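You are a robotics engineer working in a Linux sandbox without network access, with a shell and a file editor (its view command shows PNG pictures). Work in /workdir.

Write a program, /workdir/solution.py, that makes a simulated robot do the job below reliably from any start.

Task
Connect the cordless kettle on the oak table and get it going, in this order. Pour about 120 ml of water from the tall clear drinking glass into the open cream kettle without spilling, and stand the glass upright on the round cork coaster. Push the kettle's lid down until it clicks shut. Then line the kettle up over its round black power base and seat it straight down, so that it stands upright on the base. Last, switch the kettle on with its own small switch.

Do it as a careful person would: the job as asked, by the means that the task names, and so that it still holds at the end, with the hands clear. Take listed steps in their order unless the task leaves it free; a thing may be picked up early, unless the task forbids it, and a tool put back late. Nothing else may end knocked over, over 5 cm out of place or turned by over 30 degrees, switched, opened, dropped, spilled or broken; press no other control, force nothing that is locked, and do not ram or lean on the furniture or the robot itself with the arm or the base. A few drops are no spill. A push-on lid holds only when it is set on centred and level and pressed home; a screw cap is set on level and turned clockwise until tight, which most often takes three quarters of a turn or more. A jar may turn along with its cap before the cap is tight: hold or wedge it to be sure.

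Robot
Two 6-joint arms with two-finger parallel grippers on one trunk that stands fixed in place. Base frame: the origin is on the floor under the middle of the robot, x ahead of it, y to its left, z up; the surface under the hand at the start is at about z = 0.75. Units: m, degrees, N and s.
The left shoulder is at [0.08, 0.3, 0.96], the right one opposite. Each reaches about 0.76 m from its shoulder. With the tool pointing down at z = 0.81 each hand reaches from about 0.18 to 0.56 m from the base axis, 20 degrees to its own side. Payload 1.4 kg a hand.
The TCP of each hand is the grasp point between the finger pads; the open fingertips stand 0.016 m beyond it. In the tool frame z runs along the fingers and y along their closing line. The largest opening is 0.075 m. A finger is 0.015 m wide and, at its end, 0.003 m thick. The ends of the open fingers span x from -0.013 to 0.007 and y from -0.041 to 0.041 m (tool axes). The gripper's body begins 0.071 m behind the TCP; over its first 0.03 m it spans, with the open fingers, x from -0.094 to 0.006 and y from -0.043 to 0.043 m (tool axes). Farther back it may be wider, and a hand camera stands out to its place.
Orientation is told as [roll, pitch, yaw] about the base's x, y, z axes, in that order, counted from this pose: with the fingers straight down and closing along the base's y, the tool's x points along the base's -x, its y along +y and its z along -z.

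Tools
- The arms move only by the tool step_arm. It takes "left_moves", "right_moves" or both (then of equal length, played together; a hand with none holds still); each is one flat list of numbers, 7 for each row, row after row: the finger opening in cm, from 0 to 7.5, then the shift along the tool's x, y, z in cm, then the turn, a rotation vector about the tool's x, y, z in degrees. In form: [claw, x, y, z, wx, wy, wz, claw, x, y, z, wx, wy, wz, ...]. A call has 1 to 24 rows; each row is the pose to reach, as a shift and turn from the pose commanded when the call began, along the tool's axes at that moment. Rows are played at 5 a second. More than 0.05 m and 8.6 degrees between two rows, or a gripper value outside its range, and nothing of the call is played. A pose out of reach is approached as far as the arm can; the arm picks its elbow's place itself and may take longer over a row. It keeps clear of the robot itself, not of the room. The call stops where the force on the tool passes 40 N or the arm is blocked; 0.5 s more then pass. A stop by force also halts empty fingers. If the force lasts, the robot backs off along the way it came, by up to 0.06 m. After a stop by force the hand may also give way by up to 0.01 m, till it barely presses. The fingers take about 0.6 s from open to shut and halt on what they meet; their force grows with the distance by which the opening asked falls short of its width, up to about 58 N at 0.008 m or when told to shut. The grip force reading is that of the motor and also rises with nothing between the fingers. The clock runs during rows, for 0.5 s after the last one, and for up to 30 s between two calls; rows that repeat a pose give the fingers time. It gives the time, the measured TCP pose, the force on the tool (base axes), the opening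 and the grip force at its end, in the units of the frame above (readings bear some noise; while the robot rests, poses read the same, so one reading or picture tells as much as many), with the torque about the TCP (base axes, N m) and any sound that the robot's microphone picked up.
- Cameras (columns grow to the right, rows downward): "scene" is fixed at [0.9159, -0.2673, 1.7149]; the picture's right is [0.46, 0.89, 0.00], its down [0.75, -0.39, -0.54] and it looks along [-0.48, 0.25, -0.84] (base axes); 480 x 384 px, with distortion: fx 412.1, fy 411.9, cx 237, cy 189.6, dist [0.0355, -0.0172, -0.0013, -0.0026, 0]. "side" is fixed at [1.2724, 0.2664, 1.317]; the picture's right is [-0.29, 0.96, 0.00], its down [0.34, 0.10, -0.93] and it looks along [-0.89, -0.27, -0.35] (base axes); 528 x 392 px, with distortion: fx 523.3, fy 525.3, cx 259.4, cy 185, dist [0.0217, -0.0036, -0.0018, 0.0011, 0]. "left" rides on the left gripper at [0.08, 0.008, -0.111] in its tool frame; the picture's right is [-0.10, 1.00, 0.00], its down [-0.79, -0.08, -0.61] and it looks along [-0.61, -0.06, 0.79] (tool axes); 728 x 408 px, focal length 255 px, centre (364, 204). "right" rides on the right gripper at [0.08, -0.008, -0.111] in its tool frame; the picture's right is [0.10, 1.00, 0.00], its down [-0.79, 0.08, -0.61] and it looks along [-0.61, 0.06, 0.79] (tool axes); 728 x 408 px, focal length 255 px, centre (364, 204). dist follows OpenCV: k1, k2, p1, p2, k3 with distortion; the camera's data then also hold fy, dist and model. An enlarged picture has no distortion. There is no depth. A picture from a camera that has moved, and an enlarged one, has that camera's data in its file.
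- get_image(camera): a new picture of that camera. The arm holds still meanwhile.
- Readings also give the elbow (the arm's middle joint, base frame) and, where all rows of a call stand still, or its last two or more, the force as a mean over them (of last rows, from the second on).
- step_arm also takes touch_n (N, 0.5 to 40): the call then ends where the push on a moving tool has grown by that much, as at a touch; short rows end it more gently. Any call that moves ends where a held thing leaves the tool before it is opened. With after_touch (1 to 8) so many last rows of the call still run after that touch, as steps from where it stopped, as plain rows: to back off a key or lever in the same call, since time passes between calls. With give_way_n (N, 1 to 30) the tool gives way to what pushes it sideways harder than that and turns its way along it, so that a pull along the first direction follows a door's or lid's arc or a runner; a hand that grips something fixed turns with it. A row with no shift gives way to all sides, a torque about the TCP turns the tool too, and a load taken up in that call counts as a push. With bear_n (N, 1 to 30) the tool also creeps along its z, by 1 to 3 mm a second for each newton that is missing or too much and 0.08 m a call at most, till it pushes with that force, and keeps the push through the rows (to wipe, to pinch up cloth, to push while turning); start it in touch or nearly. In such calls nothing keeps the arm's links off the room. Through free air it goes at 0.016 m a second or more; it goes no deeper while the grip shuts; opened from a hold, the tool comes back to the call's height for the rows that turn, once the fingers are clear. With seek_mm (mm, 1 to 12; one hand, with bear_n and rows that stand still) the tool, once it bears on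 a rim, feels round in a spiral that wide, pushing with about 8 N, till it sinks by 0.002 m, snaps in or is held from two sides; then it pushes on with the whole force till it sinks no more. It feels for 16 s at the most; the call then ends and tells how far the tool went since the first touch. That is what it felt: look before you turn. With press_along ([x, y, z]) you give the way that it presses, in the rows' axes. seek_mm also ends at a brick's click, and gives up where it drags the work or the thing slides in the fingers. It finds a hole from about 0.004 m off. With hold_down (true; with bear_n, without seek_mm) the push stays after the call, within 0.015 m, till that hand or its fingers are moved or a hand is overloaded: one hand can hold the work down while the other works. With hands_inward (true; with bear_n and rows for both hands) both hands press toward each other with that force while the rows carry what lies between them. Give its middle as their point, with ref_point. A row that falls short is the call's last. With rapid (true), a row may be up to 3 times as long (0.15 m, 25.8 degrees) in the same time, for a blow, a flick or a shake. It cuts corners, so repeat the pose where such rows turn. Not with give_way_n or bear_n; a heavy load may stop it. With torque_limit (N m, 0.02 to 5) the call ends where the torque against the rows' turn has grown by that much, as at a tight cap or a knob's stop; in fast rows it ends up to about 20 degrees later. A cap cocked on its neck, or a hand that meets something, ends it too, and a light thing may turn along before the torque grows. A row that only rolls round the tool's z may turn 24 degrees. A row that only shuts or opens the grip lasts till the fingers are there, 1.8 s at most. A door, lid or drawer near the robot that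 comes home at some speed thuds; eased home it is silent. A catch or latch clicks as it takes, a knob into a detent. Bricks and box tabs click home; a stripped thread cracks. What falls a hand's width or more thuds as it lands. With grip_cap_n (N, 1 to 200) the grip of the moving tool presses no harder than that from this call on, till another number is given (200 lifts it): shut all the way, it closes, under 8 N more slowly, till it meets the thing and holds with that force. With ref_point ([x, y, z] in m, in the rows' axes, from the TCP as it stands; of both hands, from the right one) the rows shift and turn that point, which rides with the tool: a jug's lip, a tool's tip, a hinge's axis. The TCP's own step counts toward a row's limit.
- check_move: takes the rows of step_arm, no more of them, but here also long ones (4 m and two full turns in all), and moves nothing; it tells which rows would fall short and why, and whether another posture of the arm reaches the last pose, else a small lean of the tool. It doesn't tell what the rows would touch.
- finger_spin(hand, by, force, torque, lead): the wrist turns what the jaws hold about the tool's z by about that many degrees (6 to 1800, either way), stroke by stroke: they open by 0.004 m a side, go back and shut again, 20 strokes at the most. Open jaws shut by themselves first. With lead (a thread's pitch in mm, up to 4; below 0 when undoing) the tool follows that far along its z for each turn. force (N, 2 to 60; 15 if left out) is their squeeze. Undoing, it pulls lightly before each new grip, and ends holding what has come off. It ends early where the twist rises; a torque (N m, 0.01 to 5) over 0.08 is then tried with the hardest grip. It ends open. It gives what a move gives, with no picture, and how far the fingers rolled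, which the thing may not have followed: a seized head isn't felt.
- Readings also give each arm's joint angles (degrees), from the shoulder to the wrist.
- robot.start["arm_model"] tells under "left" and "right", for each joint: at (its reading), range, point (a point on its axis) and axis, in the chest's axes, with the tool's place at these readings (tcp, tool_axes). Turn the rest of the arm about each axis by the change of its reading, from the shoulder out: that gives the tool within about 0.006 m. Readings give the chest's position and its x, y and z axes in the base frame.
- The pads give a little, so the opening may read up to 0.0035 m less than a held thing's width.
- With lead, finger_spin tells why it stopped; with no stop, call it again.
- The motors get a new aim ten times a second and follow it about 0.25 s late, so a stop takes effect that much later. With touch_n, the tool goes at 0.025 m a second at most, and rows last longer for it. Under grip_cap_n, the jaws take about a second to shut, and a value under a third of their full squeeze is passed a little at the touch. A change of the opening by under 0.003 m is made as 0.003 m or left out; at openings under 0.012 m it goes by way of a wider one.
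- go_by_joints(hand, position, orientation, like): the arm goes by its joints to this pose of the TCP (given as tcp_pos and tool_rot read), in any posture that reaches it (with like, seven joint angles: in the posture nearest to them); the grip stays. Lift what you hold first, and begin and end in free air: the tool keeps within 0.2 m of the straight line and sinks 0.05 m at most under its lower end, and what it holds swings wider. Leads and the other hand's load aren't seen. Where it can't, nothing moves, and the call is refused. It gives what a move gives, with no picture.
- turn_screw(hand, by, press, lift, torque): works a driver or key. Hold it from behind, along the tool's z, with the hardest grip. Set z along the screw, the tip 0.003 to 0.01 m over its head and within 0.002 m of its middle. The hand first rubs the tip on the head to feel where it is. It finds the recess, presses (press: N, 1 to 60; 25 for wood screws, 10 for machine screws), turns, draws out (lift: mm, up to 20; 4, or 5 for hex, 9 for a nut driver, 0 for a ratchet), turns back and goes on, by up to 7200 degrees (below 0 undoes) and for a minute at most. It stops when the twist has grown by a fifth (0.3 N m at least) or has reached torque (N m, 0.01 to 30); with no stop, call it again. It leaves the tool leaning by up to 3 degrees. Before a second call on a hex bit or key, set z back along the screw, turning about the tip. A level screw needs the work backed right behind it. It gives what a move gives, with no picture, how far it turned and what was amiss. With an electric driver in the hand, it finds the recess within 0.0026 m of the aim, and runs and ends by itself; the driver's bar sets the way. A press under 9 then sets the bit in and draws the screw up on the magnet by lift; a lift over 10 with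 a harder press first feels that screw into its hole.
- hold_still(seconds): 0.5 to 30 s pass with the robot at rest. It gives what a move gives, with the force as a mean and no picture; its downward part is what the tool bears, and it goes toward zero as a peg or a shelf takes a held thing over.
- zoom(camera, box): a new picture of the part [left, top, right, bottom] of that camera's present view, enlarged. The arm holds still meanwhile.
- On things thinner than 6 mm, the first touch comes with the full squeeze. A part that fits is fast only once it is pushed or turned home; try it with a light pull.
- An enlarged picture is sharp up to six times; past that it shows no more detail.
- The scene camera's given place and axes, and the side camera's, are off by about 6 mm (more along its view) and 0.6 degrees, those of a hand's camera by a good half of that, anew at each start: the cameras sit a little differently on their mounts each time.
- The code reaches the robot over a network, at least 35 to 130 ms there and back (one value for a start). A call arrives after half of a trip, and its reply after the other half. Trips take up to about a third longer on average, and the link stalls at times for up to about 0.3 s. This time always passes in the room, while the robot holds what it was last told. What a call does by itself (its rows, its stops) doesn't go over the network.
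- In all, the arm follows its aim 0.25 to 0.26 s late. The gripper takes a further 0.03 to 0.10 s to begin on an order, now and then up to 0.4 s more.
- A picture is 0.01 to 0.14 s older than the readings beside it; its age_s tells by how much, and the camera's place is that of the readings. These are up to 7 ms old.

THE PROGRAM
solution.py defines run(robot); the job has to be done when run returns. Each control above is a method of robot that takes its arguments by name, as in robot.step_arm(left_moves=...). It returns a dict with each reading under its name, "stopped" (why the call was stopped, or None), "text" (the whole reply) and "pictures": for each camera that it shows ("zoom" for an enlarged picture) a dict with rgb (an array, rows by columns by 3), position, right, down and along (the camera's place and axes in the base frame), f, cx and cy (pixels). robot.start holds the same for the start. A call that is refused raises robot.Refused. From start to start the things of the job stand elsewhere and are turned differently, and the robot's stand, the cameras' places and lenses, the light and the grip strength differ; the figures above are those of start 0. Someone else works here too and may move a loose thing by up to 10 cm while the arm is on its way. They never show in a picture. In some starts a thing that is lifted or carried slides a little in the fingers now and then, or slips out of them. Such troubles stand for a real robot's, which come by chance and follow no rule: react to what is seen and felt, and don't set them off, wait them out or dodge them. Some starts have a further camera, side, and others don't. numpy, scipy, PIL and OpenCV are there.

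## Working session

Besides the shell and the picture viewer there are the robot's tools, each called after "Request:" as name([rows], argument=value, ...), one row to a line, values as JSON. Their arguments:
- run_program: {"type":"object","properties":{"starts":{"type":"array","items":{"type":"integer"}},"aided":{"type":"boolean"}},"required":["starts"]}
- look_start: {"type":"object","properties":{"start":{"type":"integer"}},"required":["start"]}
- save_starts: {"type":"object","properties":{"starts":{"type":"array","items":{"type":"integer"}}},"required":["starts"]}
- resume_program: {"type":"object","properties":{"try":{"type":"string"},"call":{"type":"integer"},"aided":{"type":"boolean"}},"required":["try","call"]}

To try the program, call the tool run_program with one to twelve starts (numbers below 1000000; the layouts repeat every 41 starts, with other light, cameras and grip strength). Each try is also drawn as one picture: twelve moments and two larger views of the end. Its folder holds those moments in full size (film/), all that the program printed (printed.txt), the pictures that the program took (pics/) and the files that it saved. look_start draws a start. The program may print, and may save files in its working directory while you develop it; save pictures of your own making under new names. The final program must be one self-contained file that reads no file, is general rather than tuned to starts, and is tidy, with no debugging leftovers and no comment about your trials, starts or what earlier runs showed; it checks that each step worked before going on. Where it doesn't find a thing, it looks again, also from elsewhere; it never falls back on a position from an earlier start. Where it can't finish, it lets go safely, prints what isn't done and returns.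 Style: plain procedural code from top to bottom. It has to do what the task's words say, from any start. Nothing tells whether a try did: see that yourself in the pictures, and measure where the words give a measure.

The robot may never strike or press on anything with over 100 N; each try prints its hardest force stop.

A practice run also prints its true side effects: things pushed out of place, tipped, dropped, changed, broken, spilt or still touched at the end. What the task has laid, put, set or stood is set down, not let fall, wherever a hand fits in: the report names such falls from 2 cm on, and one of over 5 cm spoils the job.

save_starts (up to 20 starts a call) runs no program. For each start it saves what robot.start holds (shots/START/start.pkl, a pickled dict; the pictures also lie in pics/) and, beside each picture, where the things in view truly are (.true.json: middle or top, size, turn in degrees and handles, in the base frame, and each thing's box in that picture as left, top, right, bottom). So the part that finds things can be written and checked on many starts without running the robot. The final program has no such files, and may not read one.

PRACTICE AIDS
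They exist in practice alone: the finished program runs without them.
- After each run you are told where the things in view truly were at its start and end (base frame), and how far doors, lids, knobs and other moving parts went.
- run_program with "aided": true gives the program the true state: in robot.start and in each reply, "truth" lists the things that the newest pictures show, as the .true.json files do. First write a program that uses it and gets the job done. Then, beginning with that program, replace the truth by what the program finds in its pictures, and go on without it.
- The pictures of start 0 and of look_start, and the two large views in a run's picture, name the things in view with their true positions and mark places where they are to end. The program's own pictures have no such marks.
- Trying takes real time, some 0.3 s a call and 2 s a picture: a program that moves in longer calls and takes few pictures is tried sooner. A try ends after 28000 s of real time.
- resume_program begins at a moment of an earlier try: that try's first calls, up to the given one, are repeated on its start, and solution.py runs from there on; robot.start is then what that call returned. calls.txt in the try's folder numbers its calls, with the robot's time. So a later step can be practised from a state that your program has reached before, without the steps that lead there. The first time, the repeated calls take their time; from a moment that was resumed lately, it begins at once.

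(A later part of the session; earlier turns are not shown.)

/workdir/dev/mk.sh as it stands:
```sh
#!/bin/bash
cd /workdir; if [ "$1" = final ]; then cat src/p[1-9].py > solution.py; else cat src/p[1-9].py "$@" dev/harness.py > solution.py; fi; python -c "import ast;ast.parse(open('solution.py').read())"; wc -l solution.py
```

View /workdir/v/a.jpg

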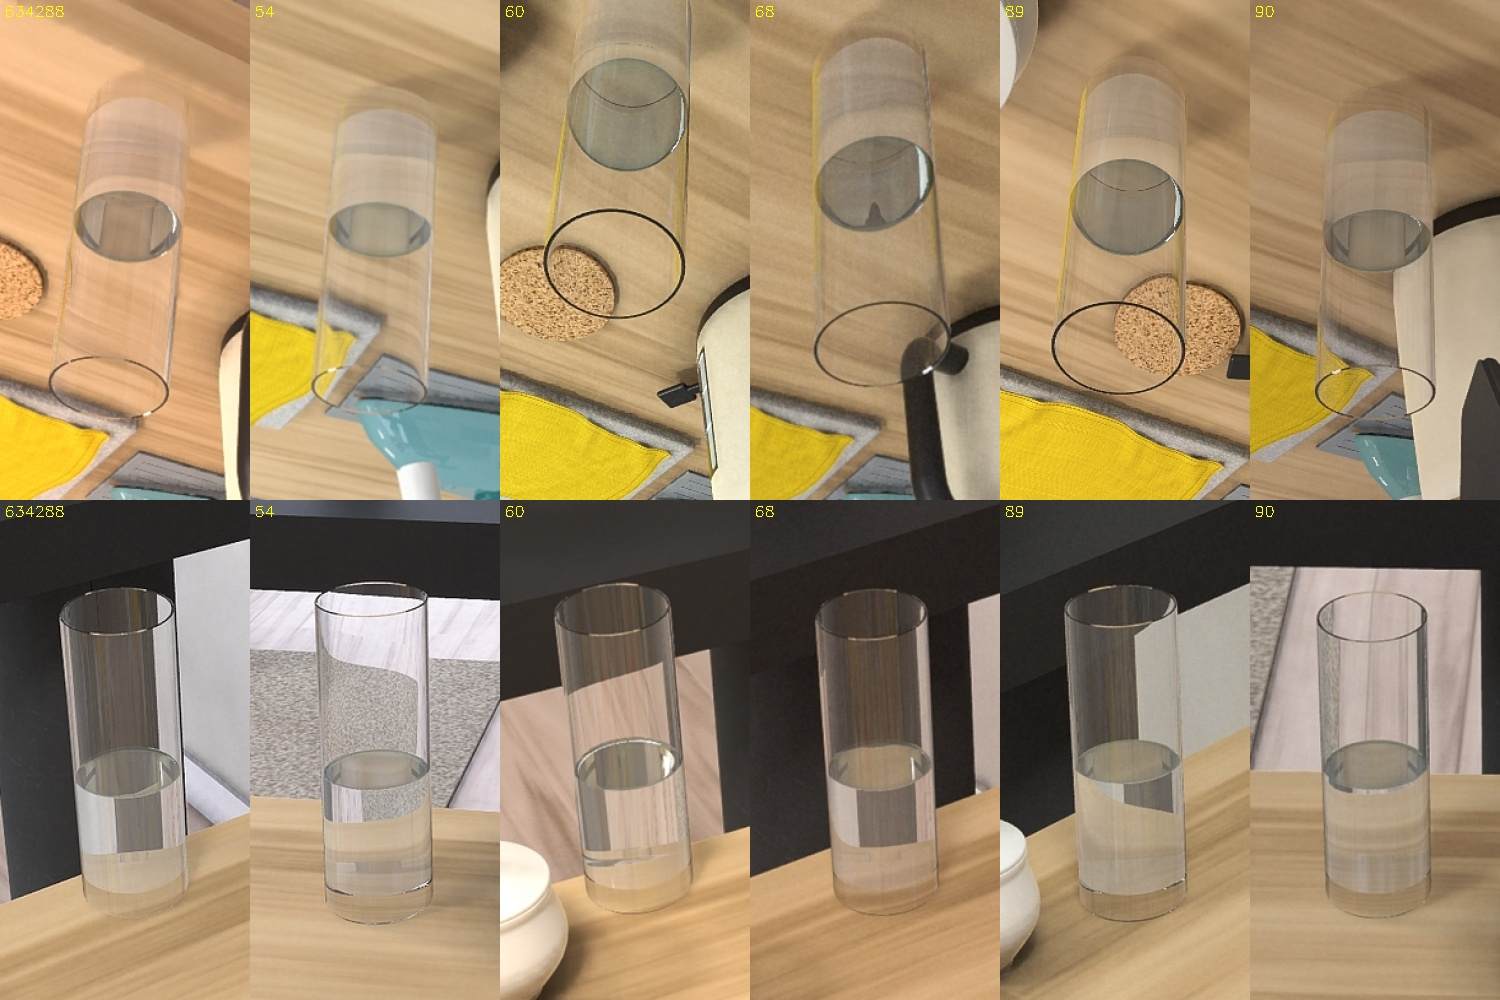

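```bash
cd /workdir; dev/mk.sh final; cp solution.py dev/final_051.py; python - <<'EOF'
import ast,re
s=open('/workdir/solution.py').read(); t=ast.parse(s)
names=[n.name for n in t.body if isinstance(n,ast.FunctionDef)]+[x.id for n in t.body if isinstance(n,ast.Assign) for tt in n.targets for x in ast.walk(tt) if isinstance(x,ast.Name)]
print([n for n in names if len(re.findall(r'\b'+n+r'\b',s))<2], max(map(len,s.split('\n'))), 'truth' in s, 'open(' in s)
EOF
ls runs | grep -cE "start(335358|515636|734618|141103|775169|339094|21714|295267|552461|379606|248735|527331)$"
```

```text
2002 solution.py
['run'] 120 False False
0
```

Request:
run_program(starts=[335358,515636,734618,141103,775169,339094,21714,295267,552461,379606,248735,527331])

```text
start 335358: the program ran to its end; ended at 254 s after 198 calls; force stops 0; side effects: none; picture: runs/051_start335358/film.png
truly, at the start (base frame, m): tall glass middle [0.328, -0.257, 0.838], turned 20.0 degrees; kettle middle [0.495, -0.008, 0.848], turned 35.0 degrees; coaster middle [0.533, -0.216, 0.753], turned -84.0 degrees; kettle lid middle [0.512, 0.005, 1.006], turned to 81.8 degrees (shut 0.0, open 82.0); kettle base top [0.398, 0.327, 0.767], turned -166.0 degrees; kettle switch middle [0.569, -0.074, 0.772], turned to 0.0 degrees (shut 0.0, open 14.0); sugar bowl lid middle [0.38, -0.36, 0.826], turned 90.0 degrees; sugar bowl middle [0.38, -0.36, 0.782], turned 90.0 degrees; kettle base middle [0.398, 0.327, 0.761], turned -166.0 degrees; kettle base cord middle [0.333, 0.385, 0.791]; kettle plug middle [0.37, 0.508, 0.89], turned 0.0 degrees; upholstery button middle [0.625, -0.39, 0.758], turned 90.0 degrees; iron plug middle [0.62, 0.508, 0.89], turned 0.0 degrees; water jug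 middle [0.4, -0.6, 0.855], turned 120.0 degrees; upholstery button middle [0.62, -0.5, 0.758], turned 90.0 degrees; lid middle [0.66, -0.6, 0.839], turned 90.0 degrees
truly, at the end (base frame, m): tall glass middle [0.53, -0.219, 0.844], turned -10.0 degrees; kettle middle [0.38, 0.3, 0.864], turned -119.0 degrees; coaster middle [0.533, -0.216, 0.753], turned -84.0 degrees; kettle lid middle [0.394, 0.324, 0.965], turned to -0.0 degrees (shut 0.0, open 82.0); kettle base top [0.398, 0.327, 0.767], turned -166.0 degrees; kettle switch middle [0.285, 0.325, 0.779], turned to 14.0 degrees (shut 0.0, open 14.0); sugar bowl lid middle [0.38, -0.36, 0.826], turned 90.0 degrees; kettle plug middle [0.37, 0.508, 0.89], turned 0.0 degrees; kettle base cord middle [0.333, 0.385, 0.791]; sugar bowl middle [0.38, -0.36, 0.782], turned 90.0 degrees; kettle base middle [0.398, 0.327, 0.761], turned -166.0 degrees; water jug middle [0.4, -0.6, 0.855], turned 120.0 degrees
truly, parts that move: kettle lid turns from 0 (shut) to 82 (open) degrees: 81.8 at the start, -0 to 82 on the way, -0 at the end; kettle switch turns from 0 (shut) to 14 (open) degrees: 0 at the start, 0 to 14 on the way, 14 at the end; iron heat dial turns from 0 (shut) to 270 (open) degrees: 0 at the start, 0 to 0 on the way, 0 at the end
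Poured about 117 ml.
All steps are done.

start 515636: the program ran to its end; ended at 313 s after 248 calls; force stops 0; side effects: none; picture: runs/051_start515636/film.png
truly, at the start (base frame, m): tall glass middle [0.48, -0.31, 0.838], turned -99.0 degrees; kettle middle [0.52, -0.075, 0.848], turned -82.0 degrees; coaster middle [0.71, -0.348, 0.753], turned 79.0 degrees; kettle lid middle [0.523, -0.097, 1.006], turned to 81.8 degrees (shut 0.0, open 82.0); kettle base top [0.531, 0.311, 0.767], turned -105.0 degrees; kettle switch middle [0.427, -0.113, 0.772], turned to 0.0 degrees (shut 0.0, open 14.0); kettle base cord middle [0.53, 0.334, 0.793]; kettle base middle [0.531, 0.311, 0.761], turned -105.0 degrees; kettle plug middle [0.52, 0.458, 0.89], turned 0.0 degrees; water jug middle [0.55, -0.65, 0.855], turned 120.0 degrees; sugar bowl lid middle [0.53, -0.41, 0.826], turned 90.0 degrees; sugar bowl middle [0.53, -0.41, 0.782], turned 90.0 degrees; spray bottle middle [0.52, -0.86, 0.885], turned 70.0 degrees; iron plug middle [0.77, 0.458, 0.89], turned 0.0 degrees; spray bottle trigger middle [0.507, -0.894, 0.975], turned to -0.0 degrees (shut 0.0, open 20.0); dial middle [0.7, -0.73, 0.798], turned to 0.0 degrees (shut 0.0, open 355.0)
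truly, at the end (base frame, m): tall glass middle [0.705, -0.348, 0.844], turned -152.0 degrees; kettle middle [0.513, 0.284, 0.868], turned -121.0 degrees; coaster middle [0.71, -0.348, 0.753], turned 79.0 degrees; kettle lid middle [0.518, 0.305, 0.971], turned to -0.0 degrees (shut 0.0, open 82.0); kettle base top [0.532, 0.313, 0.767], turned -105.0 degrees; kettle switch middle [0.427, 0.316, 0.775], turned to 14.0 degrees (shut 0.0, open 14.0); kettle plug middle [0.52, 0.458, 0.89], turned 0.0 degrees; sugar bowl lid middle [0.53, -0.41, 0.826], turned 90.0 degrees; kettle base cord middle [0.53, 0.339, 0.783]; kettle base middle [0.532, 0.313, 0.761], turned -105.0 degrees; sugar bowl middle [0.53, -0.41, 0.782], turned 90.0 degrees
truly, parts that move: kettle lid turns from 0 (shut) to 82 (open) degrees: 81.8 at the start, -0 to 82 on the way, -0 at the end; kettle switch turns from 0 (shut) to 14 (open) degrees: 0 at the start, 0 to 14 on the way, 14 at the end; spray bottle trigger turns from 0 (shut) to 20 (open) degrees: -0 at the start, -0 to -0 on the way, -0 at the end; dial turns from 0 (shut) to 355 (open) degrees: 0 at the start, 0 to 0 on the way, 0 at the end; iron heat dial turns from 0 (shut) to 270 (open) degrees: 0 at the start, 0 to 0 on the way, 0 at the end
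Poured about 120 ml.
Trouble with seating the kettle on its base: the kettle is not seated on its base.
All steps are done.

start 734618: the program ran to its end; ended at 225 s after 180 calls; force stops 0; side effects: none; picture: runs/051_start734618/film.png
truly, at the start (base frame, m): tall glass middle [0.441, -0.22, 0.838], turned 157.0 degrees; kettle middle [0.442, -0.044, 0.848], turned 90.0 degrees; coaster middle [0.568, -0.306, 0.753], turned -84.0 degrees; kettle lid middle [0.442, -0.022, 1.006], turned to 81.8 degrees (shut 0.0, open 82.0); kettle base top [0.495, 0.259, 0.767], turned -164.0 degrees; kettle switch middle [0.539, -0.02, 0.772], turned to 0.0 degrees (shut 0.0, open 14.0); kettle base cord middle [0.41, 0.322, 0.789]; kettle plug middle [0.42, 0.458, 0.89], turned 0.0 degrees; kettle base middle [0.495, 0.259, 0.761], turned -164.0 degrees; sugar bowl lid middle [0.43, -0.41, 0.826], turned 90.0 degrees; sugar bowl middle [0.43, -0.41, 0.782], turned 90.0 degrees; iron plug middle [0.67, 0.458, 0.89], turned 0.0 degrees; water jug middle [0.45, -0.65, 0.855], turned 120.0 degrees; upholstery button middle [0.675, -0.44, 0.758], turned 90.0 degrees
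truly, at the end (base frame, m): tall glass middle [0.564, -0.305, 0.844], turned 101.0 degrees; kettle middle [0.475, 0.234, 0.864], turned -129.0 degrees; coaster middle [0.568, -0.306, 0.753], turned -84.0 degrees; kettle lid middle [0.494, 0.255, 0.965], turned to -0.0 degrees (shut 0.0, open 82.0); kettle base top [0.495, 0.259, 0.767], turned -164.0 degrees; kettle switch middle [0.387, 0.276, 0.779], turned to 14.0 degrees (shut 0.0, open 14.0); kettle plug middle [0.42, 0.458, 0.89], turned 0.0 degrees; kettle base cord middle [0.41, 0.322, 0.789]; sugar bowl lid middle [0.43, -0.41, 0.826], turned 90.0 degrees; sugar bowl middle [0.43, -0.41, 0.782], turned 90.0 degrees; kettle base middle [0.495, 0.259, 0.761], turned -164.0 degrees
truly, parts that move: kettle lid turns from 0 (shut) to 82 (open) degrees: 81.8 at the start, -0 to 81.9 on the way, -0 at the end; kettle switch turns from 0 (shut) to 14 (open) degrees: 0 at the start, 0 to 14 on the way, 14 at the end; iron heat dial turns from 0 (shut) to 270 (open) degrees: 0 at the start, 0 to 0 on the way, 0 at the end
Poured about 115 ml.
All steps are done.

start 141103: the program ran to its end; ended at 258 s after 198 calls; force stops 0; side effects: none; picture: runs/051_start141103/film.png
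truly, at the start (base frame, m): tall glass middle [0.371, -0.224, 0.838], turned -23.0 degrees; kettle middle [0.479, -0.011, 0.848], turned 81.0 degrees; coaster middle [0.506, -0.332, 0.753], turned 87.0 degrees; kettle lid middle [0.482, 0.011, 1.006], turned to 81.8 degrees (shut 0.0, open 82.0); kettle base top [0.424, 0.23, 0.767], turned -7.0 degrees; kettle switch middle [0.578, -0.002, 0.772], turned to 0.0 degrees (shut 0.0, open 14.0); kettle base cord middle [0.444, 0.383, 0.798]; sugar bowl lid middle [0.38, -0.36, 0.826], turned 90.0 degrees; kettle base middle [0.424, 0.23, 0.761], turned -7.0 degrees; sugar bowl middle [0.38, -0.36, 0.782], turned 90.0 degrees; upholstery button middle [0.625, -0.39, 0.758], turned 90.0 degrees; kettle plug middle [0.37, 0.508, 0.89], turned 0.0 degrees; upholstery button middle [0.67, -0.45, 0.758], turned 90.0 degrees; upholstery button middle [0.62, -0.5, 0.758], turned 90.0 degrees; iron plug middle [0.62, 0.508, 0.89], turned 0.0 degrees; armrest cover middle [0.77, -0.166, 0.765], its own corners [[0.894, -0.323, 0.765], [0.893, -0.029, 0.765], [0.666, -0.019, 0.769], [0.666, -0.311, 0.766]], 100% lying open
truly, at the end (base frame, m): tall glass middle [0.501, -0.337, 0.844], turned -101.0 degrees; kettle middle [0.401, 0.204, 0.864], turned -134.0 degrees; coaster middle [0.506, -0.332, 0.753], turned 87.0 degrees; kettle lid middle [0.421, 0.224, 0.965], turned to -0.0 degrees (shut 0.0, open 82.0); kettle base top [0.424, 0.23, 0.767], turned -7.0 degrees; kettle switch middle [0.316, 0.254, 0.779], turned to 14.0 degrees (shut 0.0, open 14.0); sugar bowl lid middle [0.38, -0.36, 0.826], turned 90.0 degrees; kettle plug middle [0.37, 0.508, 0.89], turned 0.0 degrees; sugar bowl middle [0.38, -0.36, 0.782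], turned 90.0 degrees; kettle base cord middle [0.444, 0.383, 0.798]; kettle base middle [0.424, 0.23, 0.761], turned -7.0 degrees; water jug middle [0.4, -0.6, 0.855], turned 120.0 degrees
truly, parts that move: kettle lid turns from 0 (shut) to 82 (open) degrees: 81.8 at the start, -0 to 81.9 on the way, -0 at the end; kettle switch turns from 0 (shut) to 14 (open) degrees: 0 at the start, 0 to 14 on the way, 14 at the end; iron heat dial turns from 0 (shut) to 270 (open) degrees: 0 at the start, 0 to 0 on the way, 0 at the end
Poured about 124 ml.
All steps are done.

start 775169: the program ran to its end; ended at 294 s after 251 calls; force stops 0; side effects: none; picture: runs/051_start775169/film.png
truly, at the start (base frame, m): tall glass middle [0.343, -0.23, 0.838], turned 93.0 degrees; kettle middle [0.48, 0.021, 0.848], turned 90.0 degrees; coaster middle [0.54, -0.182, 0.753], turned -24.0 degrees; kettle lid middle [0.479, 0.043, 1.006], turned to 81.8 degrees (shut 0.0, open 82.0); kettle base top [0.486, 0.306, 0.767], turned 180.0 degrees; kettle switch middle [0.577, 0.045, 0.772], turned to 0.0 degrees (shut 0.0, open 14.0); sugar bowl lid middle [0.38, -0.36, 0.826], turned 90.0 degrees; sugar bowl middle [0.38, -0.36, 0.782], turned 90.0 degrees; kettle base cord middle [0.371, 0.384, 0.785]; kettle base middle [0.486, 0.306, 0.761], turned 180.0 degrees; kettle plug middle [0.37, 0.508, 0.89], turned 0.0 degrees; upholstery button middle [0.625, -0.39, 0.758], turned 90.0 degrees; iron plug middle [0.62, 0.508, 0.89], turned 0.0 degrees; water jug middle [0.4, -0.6, 0.855], turned 120.0 degrees; upholstery button middle [0.62, -0.5, 0.758], turned 90.0 degrees; upholstery button middle [0.67, -0.45, 0.758], turned 90.0 degrees
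truly, at the end (base frame, m): tall glass middle [0.537, -0.186, 0.844], turned 84.0 degrees; kettle middle [0.435, 0.13, 0.85], turned 153.0 degrees; coaster middle [0.54, -0.182, 0.753], turned -24.0 degrees; kettle lid middle [0.459, 0.115, 0.95], turned to -0.0 degrees (shut 0.0, open 82.0); kettle base top [0.486, 0.306, 0.767], turned 179.0 degrees; kettle switch middle [0.458, 0.229, 0.776], turned to -0.0 degrees (shut 0.0, open 14.0); sugar bowl lid middle [0.38, -0.36, 0.826], turned 90.0 degrees; kettle plug middle [0.37, 0.508, 0.89], turned 0.0 degrees; kettle base cord middle [0.371, 0.384, 0.785]; sugar bowl middle [0.38, -0.36, 0.782], turned 90.0 degrees; kettle base middle [0.486, 0.306, 0.761], turned 179.0 degrees; water jug middle [0.4, -0.6, 0.855], turned 120.0 degrees
truly, parts that move: kettle lid turns from 0 (shut) to 82 (open) degrees: 81.8 at the start, -0 to 81.8 on the way, -0 at the end; kettle switch turns from 0 (shut) to 14 (open) degrees: 0 at the start, 0 to 0 on the way, -0 at the end; iron heat dial turns from 0 (shut) to 270 (open) degrees: 0 at the start, 0 to 0 on the way, 0 at the end
Trouble with pouring the water into the kettle: the glass has slid down in the fingers.
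Poured about 117 ml.
Trouble with seating the kettle on its base: the left arm stopped: stopped in row 12 (left hand): the held thing left the tool; the commanded pose is now the measured one.
Trouble with seating the kettle on its base: the kettle cannot be brought to a handy place.
Trouble with seating the kettle on its base: the kettle cannot be brought to a handy place.
Trouble with seating the kettle on its base: the kettle cannot be brought to a handy place.
Trouble with seating the kettle on its base: the kettle cannot be brought to a handy place.
Trouble with seating the kettle on its base: the kettle cannot be brought to a handy place.
Trouble with seating the kettle on its base: the kettle cannot be brought to a handy place.
Not done: seating the kettle on its base; switching the kettle on.

start 339094: the program ran to its end; ended at 221 s after 179 calls; force stops 0; side effects: none; picture: runs/051_start339094/film.png
truly, at the start (base frame, m): tall glass middle [0.326, -0.129, 0.838], turned 83.0 degrees; kettle middle [0.493, -0.027, 0.848], turned 86.0 degrees; coaster middle [0.578, -0.206, 0.753], turned -91.0 degrees; kettle lid middle [0.494, -0.005, 1.006], turned to 81.8 degrees (shut 0.0, open 82.0); kettle base top [0.453, 0.382, 0.767], turned 154.0 degrees; kettle switch middle [0.591, -0.009, 0.772], turned to 0.0 degrees (shut 0.0, open 14.0); sugar bowl lid middle [0.38, -0.31, 0.826], turned 90.0 degrees; sugar bowl middle [0.38, -0.31, 0.782], turned 90.0 degrees; kettle base middle [0.453, 0.382, 0.761], turned 154.0 degrees; kettle base cord middle [0.341, 0.479, 0.774]; water jug middle [0.4, -0.55, 0.855], turned 120.0 degrees; upholstery button middle [0.625, -0.34, 0.758], turned 90.0 degrees; upholstery button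 middle [0.67, -0.4, 0.758], turned 90.0 degrees; iron plug middle [0.62, 0.558, 0.89], turned 0.0 degrees; lid middle [0.66, -0.55, 0.839], turned 90.0 degrees; dial middle [0.55, -0.63, 0.798], turned to 0.0 degrees (shut 0.0, open 355.0)
truly, at the end (base frame, m): tall glass middle [0.573, -0.205, 0.844], turned 76.0 degrees; kettle middle [0.437, 0.355, 0.864], turned -114.0 degrees; coaster middle [0.578, -0.206, 0.753], turned -91.0 degrees; kettle lid middle [0.449, 0.38, 0.965], turned to -0.0 degrees (shut 0.0, open 82.0); kettle base top [0.453, 0.382, 0.767], turned 154.0 degrees; kettle switch middle [0.34, 0.372, 0.779], turned to 14.0 degrees (shut 0.0, open 14.0); sugar bowl lid middle [0.38, -0.31, 0.826], turned 90.0 degrees; sugar bowl middle [0.38, -0.31, 0.782], turned 90.0 degrees; kettle plug middle [0.37, 0.558, 0.89], turned 0.0 degrees; kettle base cord middle [0.341, 0.479, 0.774]; kettle base middle [0.453, 0.382, 0.761], turned 154.0 degrees; water jug middle [0.4, -0.55, 0.855], turned 120.0 degrees
truly, parts that move: kettle lid turns from 0 (shut) to 82 (open) degrees: 81.8 at the start, -0 to 81.8 on the way, -0 at the end; kettle switch turns from 0 (shut) to 14 (open) degrees: 0 at the start, 0 to 14 on the way, 14 at the end; dial turns from 0 (shut) to 355 (open) degrees: 0 at the start, 0 to 0 on the way, 0 at the end; iron heat dial turns from 0 (shut) to 270 (open) degrees: 0 at the start, 0 to 0 on the way, 0 at the end
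Poured about 118 ml.
All steps are done.

start 21714: the program ran to its end; ended at 269 s after 219 calls; force stops 0; side effects: none; picture: runs/051_start21714/film.png
truly, at the start (base frame, m): tall glass middle [0.442, -0.168, 0.838], turned -31.0 degrees; kettle middle [0.506, 0.049, 0.848], turned 10.0 degrees; coaster middle [0.623, -0.196, 0.753], turned 172.0 degrees; kettle lid middle [0.527, 0.054, 1.006], turned to 81.8 degrees (shut 0.0, open 82.0); kettle base top [0.481, 0.361, 0.767], turned -89.0 degrees; kettle switch middle [0.546, -0.042, 0.772], turned to 0.0 degrees (shut 0.0, open 14.0); sugar bowl lid middle [0.48, -0.36, 0.826], turned 90.0 degrees; sugar bowl middle [0.48, -0.36, 0.782], turned 90.0 degrees; kettle base cord middle [0.511, 0.38, 0.799]; kettle base middle [0.481, 0.361, 0.761], turned -89.0 degrees; kettle plug middle [0.47, 0.508, 0.89], turned 0.0 degrees; water jug middle [0.5, -0.6, 0.855], turned 120.0 degrees; upholstery button middle [0.725, -0.39, 0.758], turned 90.0 degrees; iron plug middle [0.72, 0.508, 0.89], turned 0.0 degrees; upholstery button middle [0.77, -0.45, 0.758], turned 90.0 degrees
truly, at the end (base frame, m): tall glass middle [0.62, -0.188, 0.844], turned -72.0 degrees; kettle middle [0.466, 0.341, 0.868], turned -111.0 degrees; coaster middle [0.623, -0.196, 0.753], turned 172.0 degrees; kettle lid middle [0.468, 0.365, 0.97], turned to -0.0 degrees (shut 0.0, open 82.0); kettle base top [0.479, 0.371, 0.767], turned -83.0 degrees; kettle switch middle [0.376, 0.356, 0.775], turned to 14.0 degrees (shut 0.0, open 14.0); sugar bowl lid middle [0.48, -0.36, 0.826], turned 90.0 degrees; kettle plug middle [0.47, 0.508, 0.89], turned 0.0 degrees; sugar bowl middle [0.48,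 -0.36, 0.782], turned 90.0 degrees; kettle base middle [0.479, 0.371, 0.761], turned -83.0 degrees; kettle base cord middle [0.51, 0.397, 0.785]
truly, parts that move: kettle lid turns from 0 (shut) to 82 (open) degrees: 81.8 at the start, -0 to 81.9 on the way, -0 at the end; kettle switch turns from 0 (shut) to 14 (open) degrees: 0 at the start, 0 to 14 on the way, 14 at the end; iron heat dial turns from 0 (shut) to 270 (open) degrees: 0 at the start, 0 to 0 on the way, 0 at the end
Poured about 120 ml.
All steps are done.

start 295267: the program ran to its end; ended at 268 s after 206 calls; force stops 0; side effects: none; picture: runs/051_start295267/film.png
truly, at the start (base frame, m): tall glass middle [0.441, -0.289, 0.838], turned 143.0 degrees; kettle middle [0.452, -0.068, 0.848], turned 109.0 degrees; coaster middle [0.58, -0.305, 0.753], turned 3.0 degrees; kettle lid middle [0.444, -0.048, 1.006], turned to 81.8 degrees (shut 0.0, open 82.0); kettle base top [0.484, 0.281, 0.767], turned 17.0 degrees; kettle switch middle [0.535, -0.014, 0.772], turned to 0.0 degrees (shut 0.0, open 14.0); kettle plug middle [0.42, 0.458, 0.89], turned 0.0 degrees; kettle base middle [0.484, 0.281, 0.761], turned 17.0 degrees; sugar bowl lid middle [0.43, -0.41, 0.826], turned 90.0 degrees; kettle base cord middle [0.481, 0.42, 0.774]; sugar bowl middle [0.43, -0.41, 0.782], turned 90.0 degrees; iron plug middle [0.67, 0.458, 0.89], turned 0.0 degrees; water jug middle [0.45, -0.65, 0.855], turned 120.0 degrees; upholstery button middle [0.675, -0.44, 0.758], turned 90.0 degrees
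truly, at the end (base frame, m): tall glass middle [0.575, -0.305, 0.844], turned 157.0 degrees; kettle middle [0.466, 0.256, 0.864], turned -124.0 degrees; coaster middle [0.58, -0.305, 0.753], turned 3.0 degrees; kettle lid middle [0.482, 0.279, 0.965], turned to -0.0 degrees (shut 0.0, open 82.0); kettle base top [0.484, 0.281, 0.767], turned 17.0 degrees; kettle switch middle [0.373, 0.29, 0.779], turned to 14.0 degrees (shut 0.0, open 14.0); kettle plug middle [0.42, 0.458, 0.89], turned 0.0 degrees; sugar bowl lid middle [0.43, -0.41, 0.826], turned 90.0 degrees; sugar bowl middle [0.43, -0.41, 0.782], turned 90.0 degrees; kettle base middle [0.484, 0.281, 0.761], turned 17.0 degrees; kettle base cord middle [0.481, 0.42, 0.774]
truly, parts that move: kettle lid turns from 0 (shut) to 82 (open) degrees: 81.8 at the start, -0 to 81.8 on the way, -0 at the end; kettle switch turns from 0 (shut) to 14 (open) degrees: 0 at the start, 0 to 14 on the way, 14 at the end; iron heat dial turns from 0 (shut) to 270 (open) degrees: 0 at the start, 0 to 0 on the way, 0 at the end
Poured about 118 ml.
All steps are done.

start 552461: the program ran to its end; ended at 290 s after 224 calls; force stops 0; side effects: none; picture: runs/051_start552461/film.png
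truly, at the start (base frame, m): tall glass middle [0.359, -0.185, 0.838], turned -54.0 degrees; kettle middle [0.52, 0.02, 0.848], turned -108.0 degrees; coaster middle [0.533, -0.275, 0.753], turned -53.0 degrees; kettle lid middle [0.514, -0.001, 1.006], turned to 81.8 degrees (shut 0.0, open 82.0); kettle base top [0.498, 0.28, 0.767], turned 166.0 degrees; kettle switch middle [0.421, 0.028, 0.772], turned to 0.0 degrees (shut 0.0, open 14.0); sugar bowl lid middle [0.38, -0.36, 0.826], turned 90.0 degrees; sugar bowl middle [0.38, -0.36, 0.782], turned 90.0 degrees; kettle base cord middle [0.376, 0.382, 0.785]; kettle base middle [0.498, 0.28, 0.761], turned 166.0 degrees; kettle plug middle [0.37, 0.508, 0.89], turned 0.0 degrees; upholstery button middle [0.625, -0.39, 0.758], turned 90.0 degrees; iron plug middle [0.62, 0.508, 0.89], turned 0.0 degrees; water jug middle [0.4, -0.6, 0.855], turned 120.0 degrees; upholstery button middle [0.62, -0.5, 0.758], turned 90.0 degrees; upholstery button middle [0.67, -0.45, 0.758], turned 90.0 degrees
truly, at the end (base frame, m): tall glass middle [0.536, -0.279, 0.844], turned -113.0 degrees; kettle middle [0.48, 0.256, 0.864], turned -124.0 degrees; coaster middle [0.534, -0.275, 0.753], turned -53.0 degrees; kettle lid middle [0.496, 0.278, 0.965], turned to -0.0 degrees (shut 0.0, open 82.0); kettle base top [0.498, 0.28, 0.767], turned 166.0 degrees; kettle switch middle [0.387, 0.29, 0.779], turned to 14.0 degrees (shut 0.0, open 14.0); sugar bowl lid middle [0.38, -0.36, 0.826], turned 90.0 degrees; kettle plug middle [0.37, 0.508, 0.89], turned 0.0 degrees; kettle base cord middle [0.376, 0.383, 0.785]; sugar bowl middle [0.38, -0.36, 0.782], turned 90.0 degrees; kettle base middle [0.498, 0.28, 0.761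], turned 166.0 degrees; water jug middle [0.4, -0.6, 0.855], turned 120.0 degrees
truly, parts that move: kettle lid turns from 0 (shut) to 82 (open) degrees: 81.8 at the start, -0 to 81.9 on the way, -0 at the end; kettle switch turns from 0 (shut) to 14 (open) degrees: 0 at the start, 0 to 14 on the way, 14 at the end; iron heat dial turns from 0 (shut) to 270 (open) degrees: 0 at the start, 0 to 0 on the way, 0 at the end
Poured about 117 ml.
All steps are done.

start 379606: the program ran to its end; ended at 300 s after 222 calls; force stops 0; side effects: none; picture: runs/051_start379606/film.png
truly, at the start (base frame, m): tall glass middle [0.366, -0.236, 0.838], turned -99.0 degrees; kettle middle [0.493, -0.021, 0.848], turned 84.0 degrees; coaster middle [0.515, -0.25, 0.753], turned 179.0 degrees; kettle lid middle [0.495, 0.001, 1.006], turned to 81.8 degrees (shut 0.0, open 82.0); kettle base top [0.503, 0.34, 0.767], turned -170.0 degrees; kettle switch middle [0.592, -0.007, 0.772], turned to 0.0 degrees (shut 0.0, open 14.0); sugar bowl lid middle [0.38, -0.36, 0.826], turned 90.0 degrees; kettle base cord middle [0.381, 0.393, 0.782]; sugar bowl middle [0.38, -0.36, 0.782], turned 90.0 degrees; kettle base middle [0.503, 0.34, 0.761], turned -170.0 degrees; upholstery button middle [0.625, -0.39, 0.758], turned 90.0 degrees; kettle plug middle [0.37, 0.508, 0.89], turned 0.0 degrees; upholstery button middle [0.67, -0.45, 0.758], turned 90.0 degrees; upholstery button middle [0.62, -0.5, 0.758], turned 90.0 degrees; iron plug middle [0.62, 0.508, 0.89], turned 0.0 degrees; armrest cover middle [0.77, -0.166, 0.765], its own corners [[0.894, -0.323, 0.765], [0.893, -0.029, 0.765], [0.666, -0.019, 0.769], [0.666, -0.311, 0.766]], 100% lying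 open
truly, at the end (base frame, m): tall glass middle [0.512, -0.249, 0.844], turned -62.0 degrees; kettle middle [0.487, 0.314, 0.864], turned -119.0 degrees; coaster middle [0.515, -0.25, 0.753], turned 179.0 degrees; kettle lid middle [0.501, 0.338, 0.965], turned to -0.0 degrees (shut 0.0, open 82.0); kettle base top [0.503, 0.34, 0.767], turned -170.0 degrees; kettle switch middle [0.392, 0.34, 0.779], turned to 14.0 degrees (shut 0.0, open 14.0); sugar bowl lid middle [0.38, -0.36, 0.826], turned 90.0 degrees; kettle plug middle [0.37, 0.508, 0.89], turned 0.0 degrees; sugar bowl middle [0.38, -0.36, 0.782], turned 90.0 degrees; kettle base cord middle [0.381, 0.393, 0.782]; kettle base middle [0.503, 0.34, 0.761], turned -170.0 degrees; water jug middle [0.4, -0.6, 0.855], turned 120.0 degrees
truly, parts that move: kettle lid turns from 0 (shut) to 82 (open) degrees: 81.8 at the start, -0 to 81.9 on the way, -0 at the end; kettle switch turns from 0 (shut) to 14 (open) degrees: 0 at the start, 0 to 14 on the way, 14 at the end; iron heat dial turns from 0 (shut) to 270 (open) degrees: 0 at the start, 0 to 0 on the way, 0 at the end
Poured about 116 ml.
All steps are done.

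start 248735: the program ran to its end; ended at 322 s after 238 calls; force stops 0; side effects: none; picture: runs/051_start248735/film.png
truly, at the start (base frame, m): tall glass middle [0.342, -0.243, 0.838], turned 51.0 degrees; kettle middle [0.502, 0.007, 0.848], turned -163.0 degrees; coaster middle [0.543, -0.234, 0.753], turned 143.0 degrees; kettle lid middle [0.481, 0.0, 1.006], turned to 81.8 degrees (shut 0.0, open 82.0); kettle base top [0.51, 0.313, 0.767], turned 2.0 degrees; kettle switch middle [0.45, 0.092, 0.772], turned to 0.0 degrees (shut 0.0, open 14.0); sugar bowl lid middle [0.38, -0.36, 0.826], turned 90.0 degrees; sugar bowl middle [0.38, -0.36, 0.782], turned 90.0 degrees; kettle base middle [0.51, 0.313, 0.761], turned 2.0 degrees; kettle base cord middle [0.486, 0.433, 0.797]; kettle plug middle [0.37, 0.508, 0.89], turned 0.0 degrees; upholstery button middle [0.625, -0.39, 0.758], turned 90.0 degrees; iron plug middle [0.62, 0.508, 0.89], turned 0.0 degrees; water jug middle [0.4, -0.6, 0.855], turned 120.0 degrees; upholstery button middle [0.62, -0.5, 0.758], turned 90.0 degrees; upholstery button middle [0.67, -0.45, 0.758], turned 90.0 degrees
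truly, at the end (base frame, m): tall glass middle [0.54, -0.237, 0.844], turned 60.0 degrees; kettle middle [0.491, 0.288, 0.864], turned -124.0 degrees; coaster middle [0.543, -0.234, 0.753], turned 143.0 degrees; kettle lid middle [0.507, 0.311, 0.965], turned to -0.0 degrees (shut 0.0, open 82.0); kettle base top [0.51, 0.313, 0.767], turned 2.0 degrees; kettle switch middle [0.399, 0.322, 0.779], turned to 14.0 degrees (shut 0.0, open 14.0); sugar bowl lid middle [0.38, -0.36, 0.826], turned 90.0 degrees; kettle plug middle [0.37, 0.508, 0.89], turned 0.0 degrees; sugar bowl middle [0.38, -0.36, 0.782], turned 90.0 degrees; kettle base cord middle [0.486, 0.433, 0.797]; kettle base middle [0.51, 0.313, 0.761], turned 2.0 degrees; water jug middle [0.4, -0.6, 0.855], turned 120.0 degrees
truly, parts that move: kettle lid turns from 0 (shut) to 82 (open) degrees: 81.8 at the start, -0 to 81.8 on the way, -0 at the end; kettle switch turns from 0 (shut) to 14 (open) degrees: 0 at the start, 0 to 14 on the way, 14 at the end; iron heat dial turns from 0 (shut) to 270 (open) degrees: 0 at the start, 0 to 0 on the way, 0 at the end
Poured about 116 ml.
All steps are done.

start 527331: the program ran to its end; ended at 286 s after 220 calls; force stops 0; side effects: none; picture: runs/051_start527331/film.png
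truly, at the start (base frame, m): tall glass middle [0.345, -0.15, 0.838], turned 155.0 degrees; kettle middle [0.482, -0.008, 0.848], turned -2.0 degrees; coaster middle [0.522, -0.266, 0.753], turned 147.0 degrees; kettle lid middle [0.504, -0.009, 1.006], turned to 81.8 degrees (shut 0.0, open 82.0); kettle base top [0.381, 0.411, 0.767], turned 66.0 degrees; kettle switch middle [0.502, -0.106, 0.772], turned to 0.0 degrees (shut 0.0, open 14.0); sugar bowl lid middle [0.38, -0.31, 0.826], turned 90.0 degrees; sugar bowl middle [0.38, -0.31, 0.782], turned 90.0 degrees; kettle base middle [0.381, 0.411, 0.761], turned 66.0 degrees; kettle plug middle [0.37, 0.558, 0.89], turned 0.0 degrees; water jug middle [0.4, -0.55, 0.855], turned 120.0 degrees; kettle base cord middle [0.336, 0.535, 0.777]; upholstery button middle [0.625, -0.34, 0.758], turned 90.0 degrees; upholstery button middle [0.62, -0.45, 0.758], turned 90.0 degrees; upholstery button middle [0.67, -0.4, 0.758], turned 90.0 degrees; iron plug middle [0.62, 0.558, 0.89], turned 0.0 degrees
truly, at the end (base frame, m): tall glass middle [0.515, -0.262, 0.844], turned 155.0 degrees; kettle middle [0.373, 0.379, 0.864], turned -105.0 degrees; coaster middle [0.522, -0.266, 0.753], turned 147.0 degrees; kettle lid middle [0.381, 0.406, 0.965], turned to -0.0 degrees (shut 0.0, open 82.0); kettle base top [0.381, 0.411, 0.767], turned 66.0 degrees; kettle switch middle [0.275, 0.381, 0.779], turned to 14.0 degrees (shut 0.0, open 14.0); sugar bowl lid middle [0.38, -0.31, 0.826], turned 90.0 degrees; sugar bowl middle [0.38, -0.31, 0.782], turned 90.0 degrees; kettle plug middle [0.37, 0.558, 0.89], turned 0.0 degrees; kettle base middle [0.381, 0.411, 0.761], turned 66.0 degrees; water jug middle [0.4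, -0.55, 0.855], turned 120.0 degrees; kettle base cord middle [0.336, 0.535, 0.777]
truly, parts that move: kettle lid turns from 0 (shut) to 82 (open) degrees: 81.8 at the start, -0 to 81.9 on the way, -0 at the end; kettle switch turns from 0 (shut) to 14 (open) degrees: 0 at the start, 0 to 14 on the way, 14 at the end; dial turns from 0 (shut) to 355 (open) degrees: 0 at the start, 0 to 0 on the way, 0 at the end; iron heat dial turns from 0 (shut) to 270 (open) degrees: 0 at the start, 0 to 0 on the way, 0 at the end
Poured about 117 ml.
All steps are done.
```

```bash
cd /workdir; d=runs/051_start775169; ls $d $d/film; grep -n "" $d/calls.txt | sed -n '175,225p' | cut -c1-170; ls $d/pics | grep png | tail -75 | tr '\n' ' '
```

```text
runs/051_start775169:
calls.txt
film
film.png
pics
printed.txt
solution.py

runs/051_start775169/film:
00_0s.png
01_29s.png
02_50s.png
03_67s.png
04_84s.png
05_104s.png
06_124s.png
07_148s.png
08_179s.png
09_211s.png
10_257s.png
11_294s.png
175:175 214.8 s get_image
176:176 214.8 s zoom
177:177 214.9 s zoom
178:178 215.0 s zoom
179:179 220.5 s step_arm
180:180 221.3 s go_by_joints
181:181 222.4 s step_arm
182:182 223.8 s step_arm
183:183 225.9 s step_arm
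184:184 228.0 s step_arm
185:185 230.8 s step_arm
186:186 232.0 s step_arm
187:187 233.2 s step_arm
188:188 233.3 s get_image
189:189 233.5 s get_image
190:190 233.6 s zoom
191:191 233.7 s zoom
192:192 233.8 s zoom
193:193 233.8 s zoom
194:194 233.9 s zoom
195:195 243.6 s step_arm
196:196 244.7 s step_arm
197:197 245.9 s step_arm
198:198 247.1 s step_arm
199:199 247.2 s get_image
200:200 247.3 s get_image
201:201 247.5 s zoom
202:202 247.6 s zoom
203:203 247.7 s zoom
204:204 247.7 s zoom
205:205 247.8 s zoom
206:206 253.0 s step_arm
207:207 254.2 s step_arm
208:208 255.4 s step_arm
209:209 256.6 s step_arm
210:210 256.6 s get_image
211:211 256.8 s get_image
212:212 256.9 s zoom
213:213 257.0 s zoom
214:214 257.1 s zoom
215:215 257.2 s zoom
216:216 257.2 s zoom
217:217 262.9 s step_arm
218:218 264.1 s step_arm
219:219 265.3 s step_arm
220:220 266.5 s step_arm
221:221 266.6 s get_image
222:222 266.7 s get_image
223:223 266.9 s zoom
224:224 266.9 s zoom
225:225 267.0 s zoom
141_zoom.png 142_zoom.png 143_zoom.png 144_zoom.png 147_zoom.png 149_right.png 150_zoom.png 151_zoom.png 152_zoom.png 158_right.png 159_zoom.png 162_zoom.png 163_zoom.png 164_zoom.png 165_zoom.png 169_left.png 171_left.png 173_left.png 179_zoom.png 180_zoom.png 181_zoom.png 182_zoom.png 184_zoom.png 187_left.png 189_left.png 190_zoom.png 192_left.png 193_zoom.png 195_left.png 202_left.png 203_zoom.png 204_zoom.png 205_zoom.png 216_left.png 217_right.png 218_zoom.png 219_zoom.png 220_zoom.png 221_zoom.png 222_zoom.png 228_left.png 229_right.png 230_zoom.png 231_zoom.png 232_zoom.png 233_zoom.png 234_zoom.png 240_left.png 241_right.png 242_zoom.png 243_zoom.png 244_zoom.png 245_zoom.png 246_zoom.png 251_left.png 252_right.png 253_zoom.png 254_zoom.png 255_zoom.png 256_zoom.png 257_zoom.png 263_left.png 264_right.png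 265_zoom.png 266_zoom.png 267_zoom.png 268_zoom.png 269_zoom.png 274_left.png 275_right.png 276_zoom.png 277_zoom.png 278_zoom.png 279_zoom.png 280_zoom.png 
```

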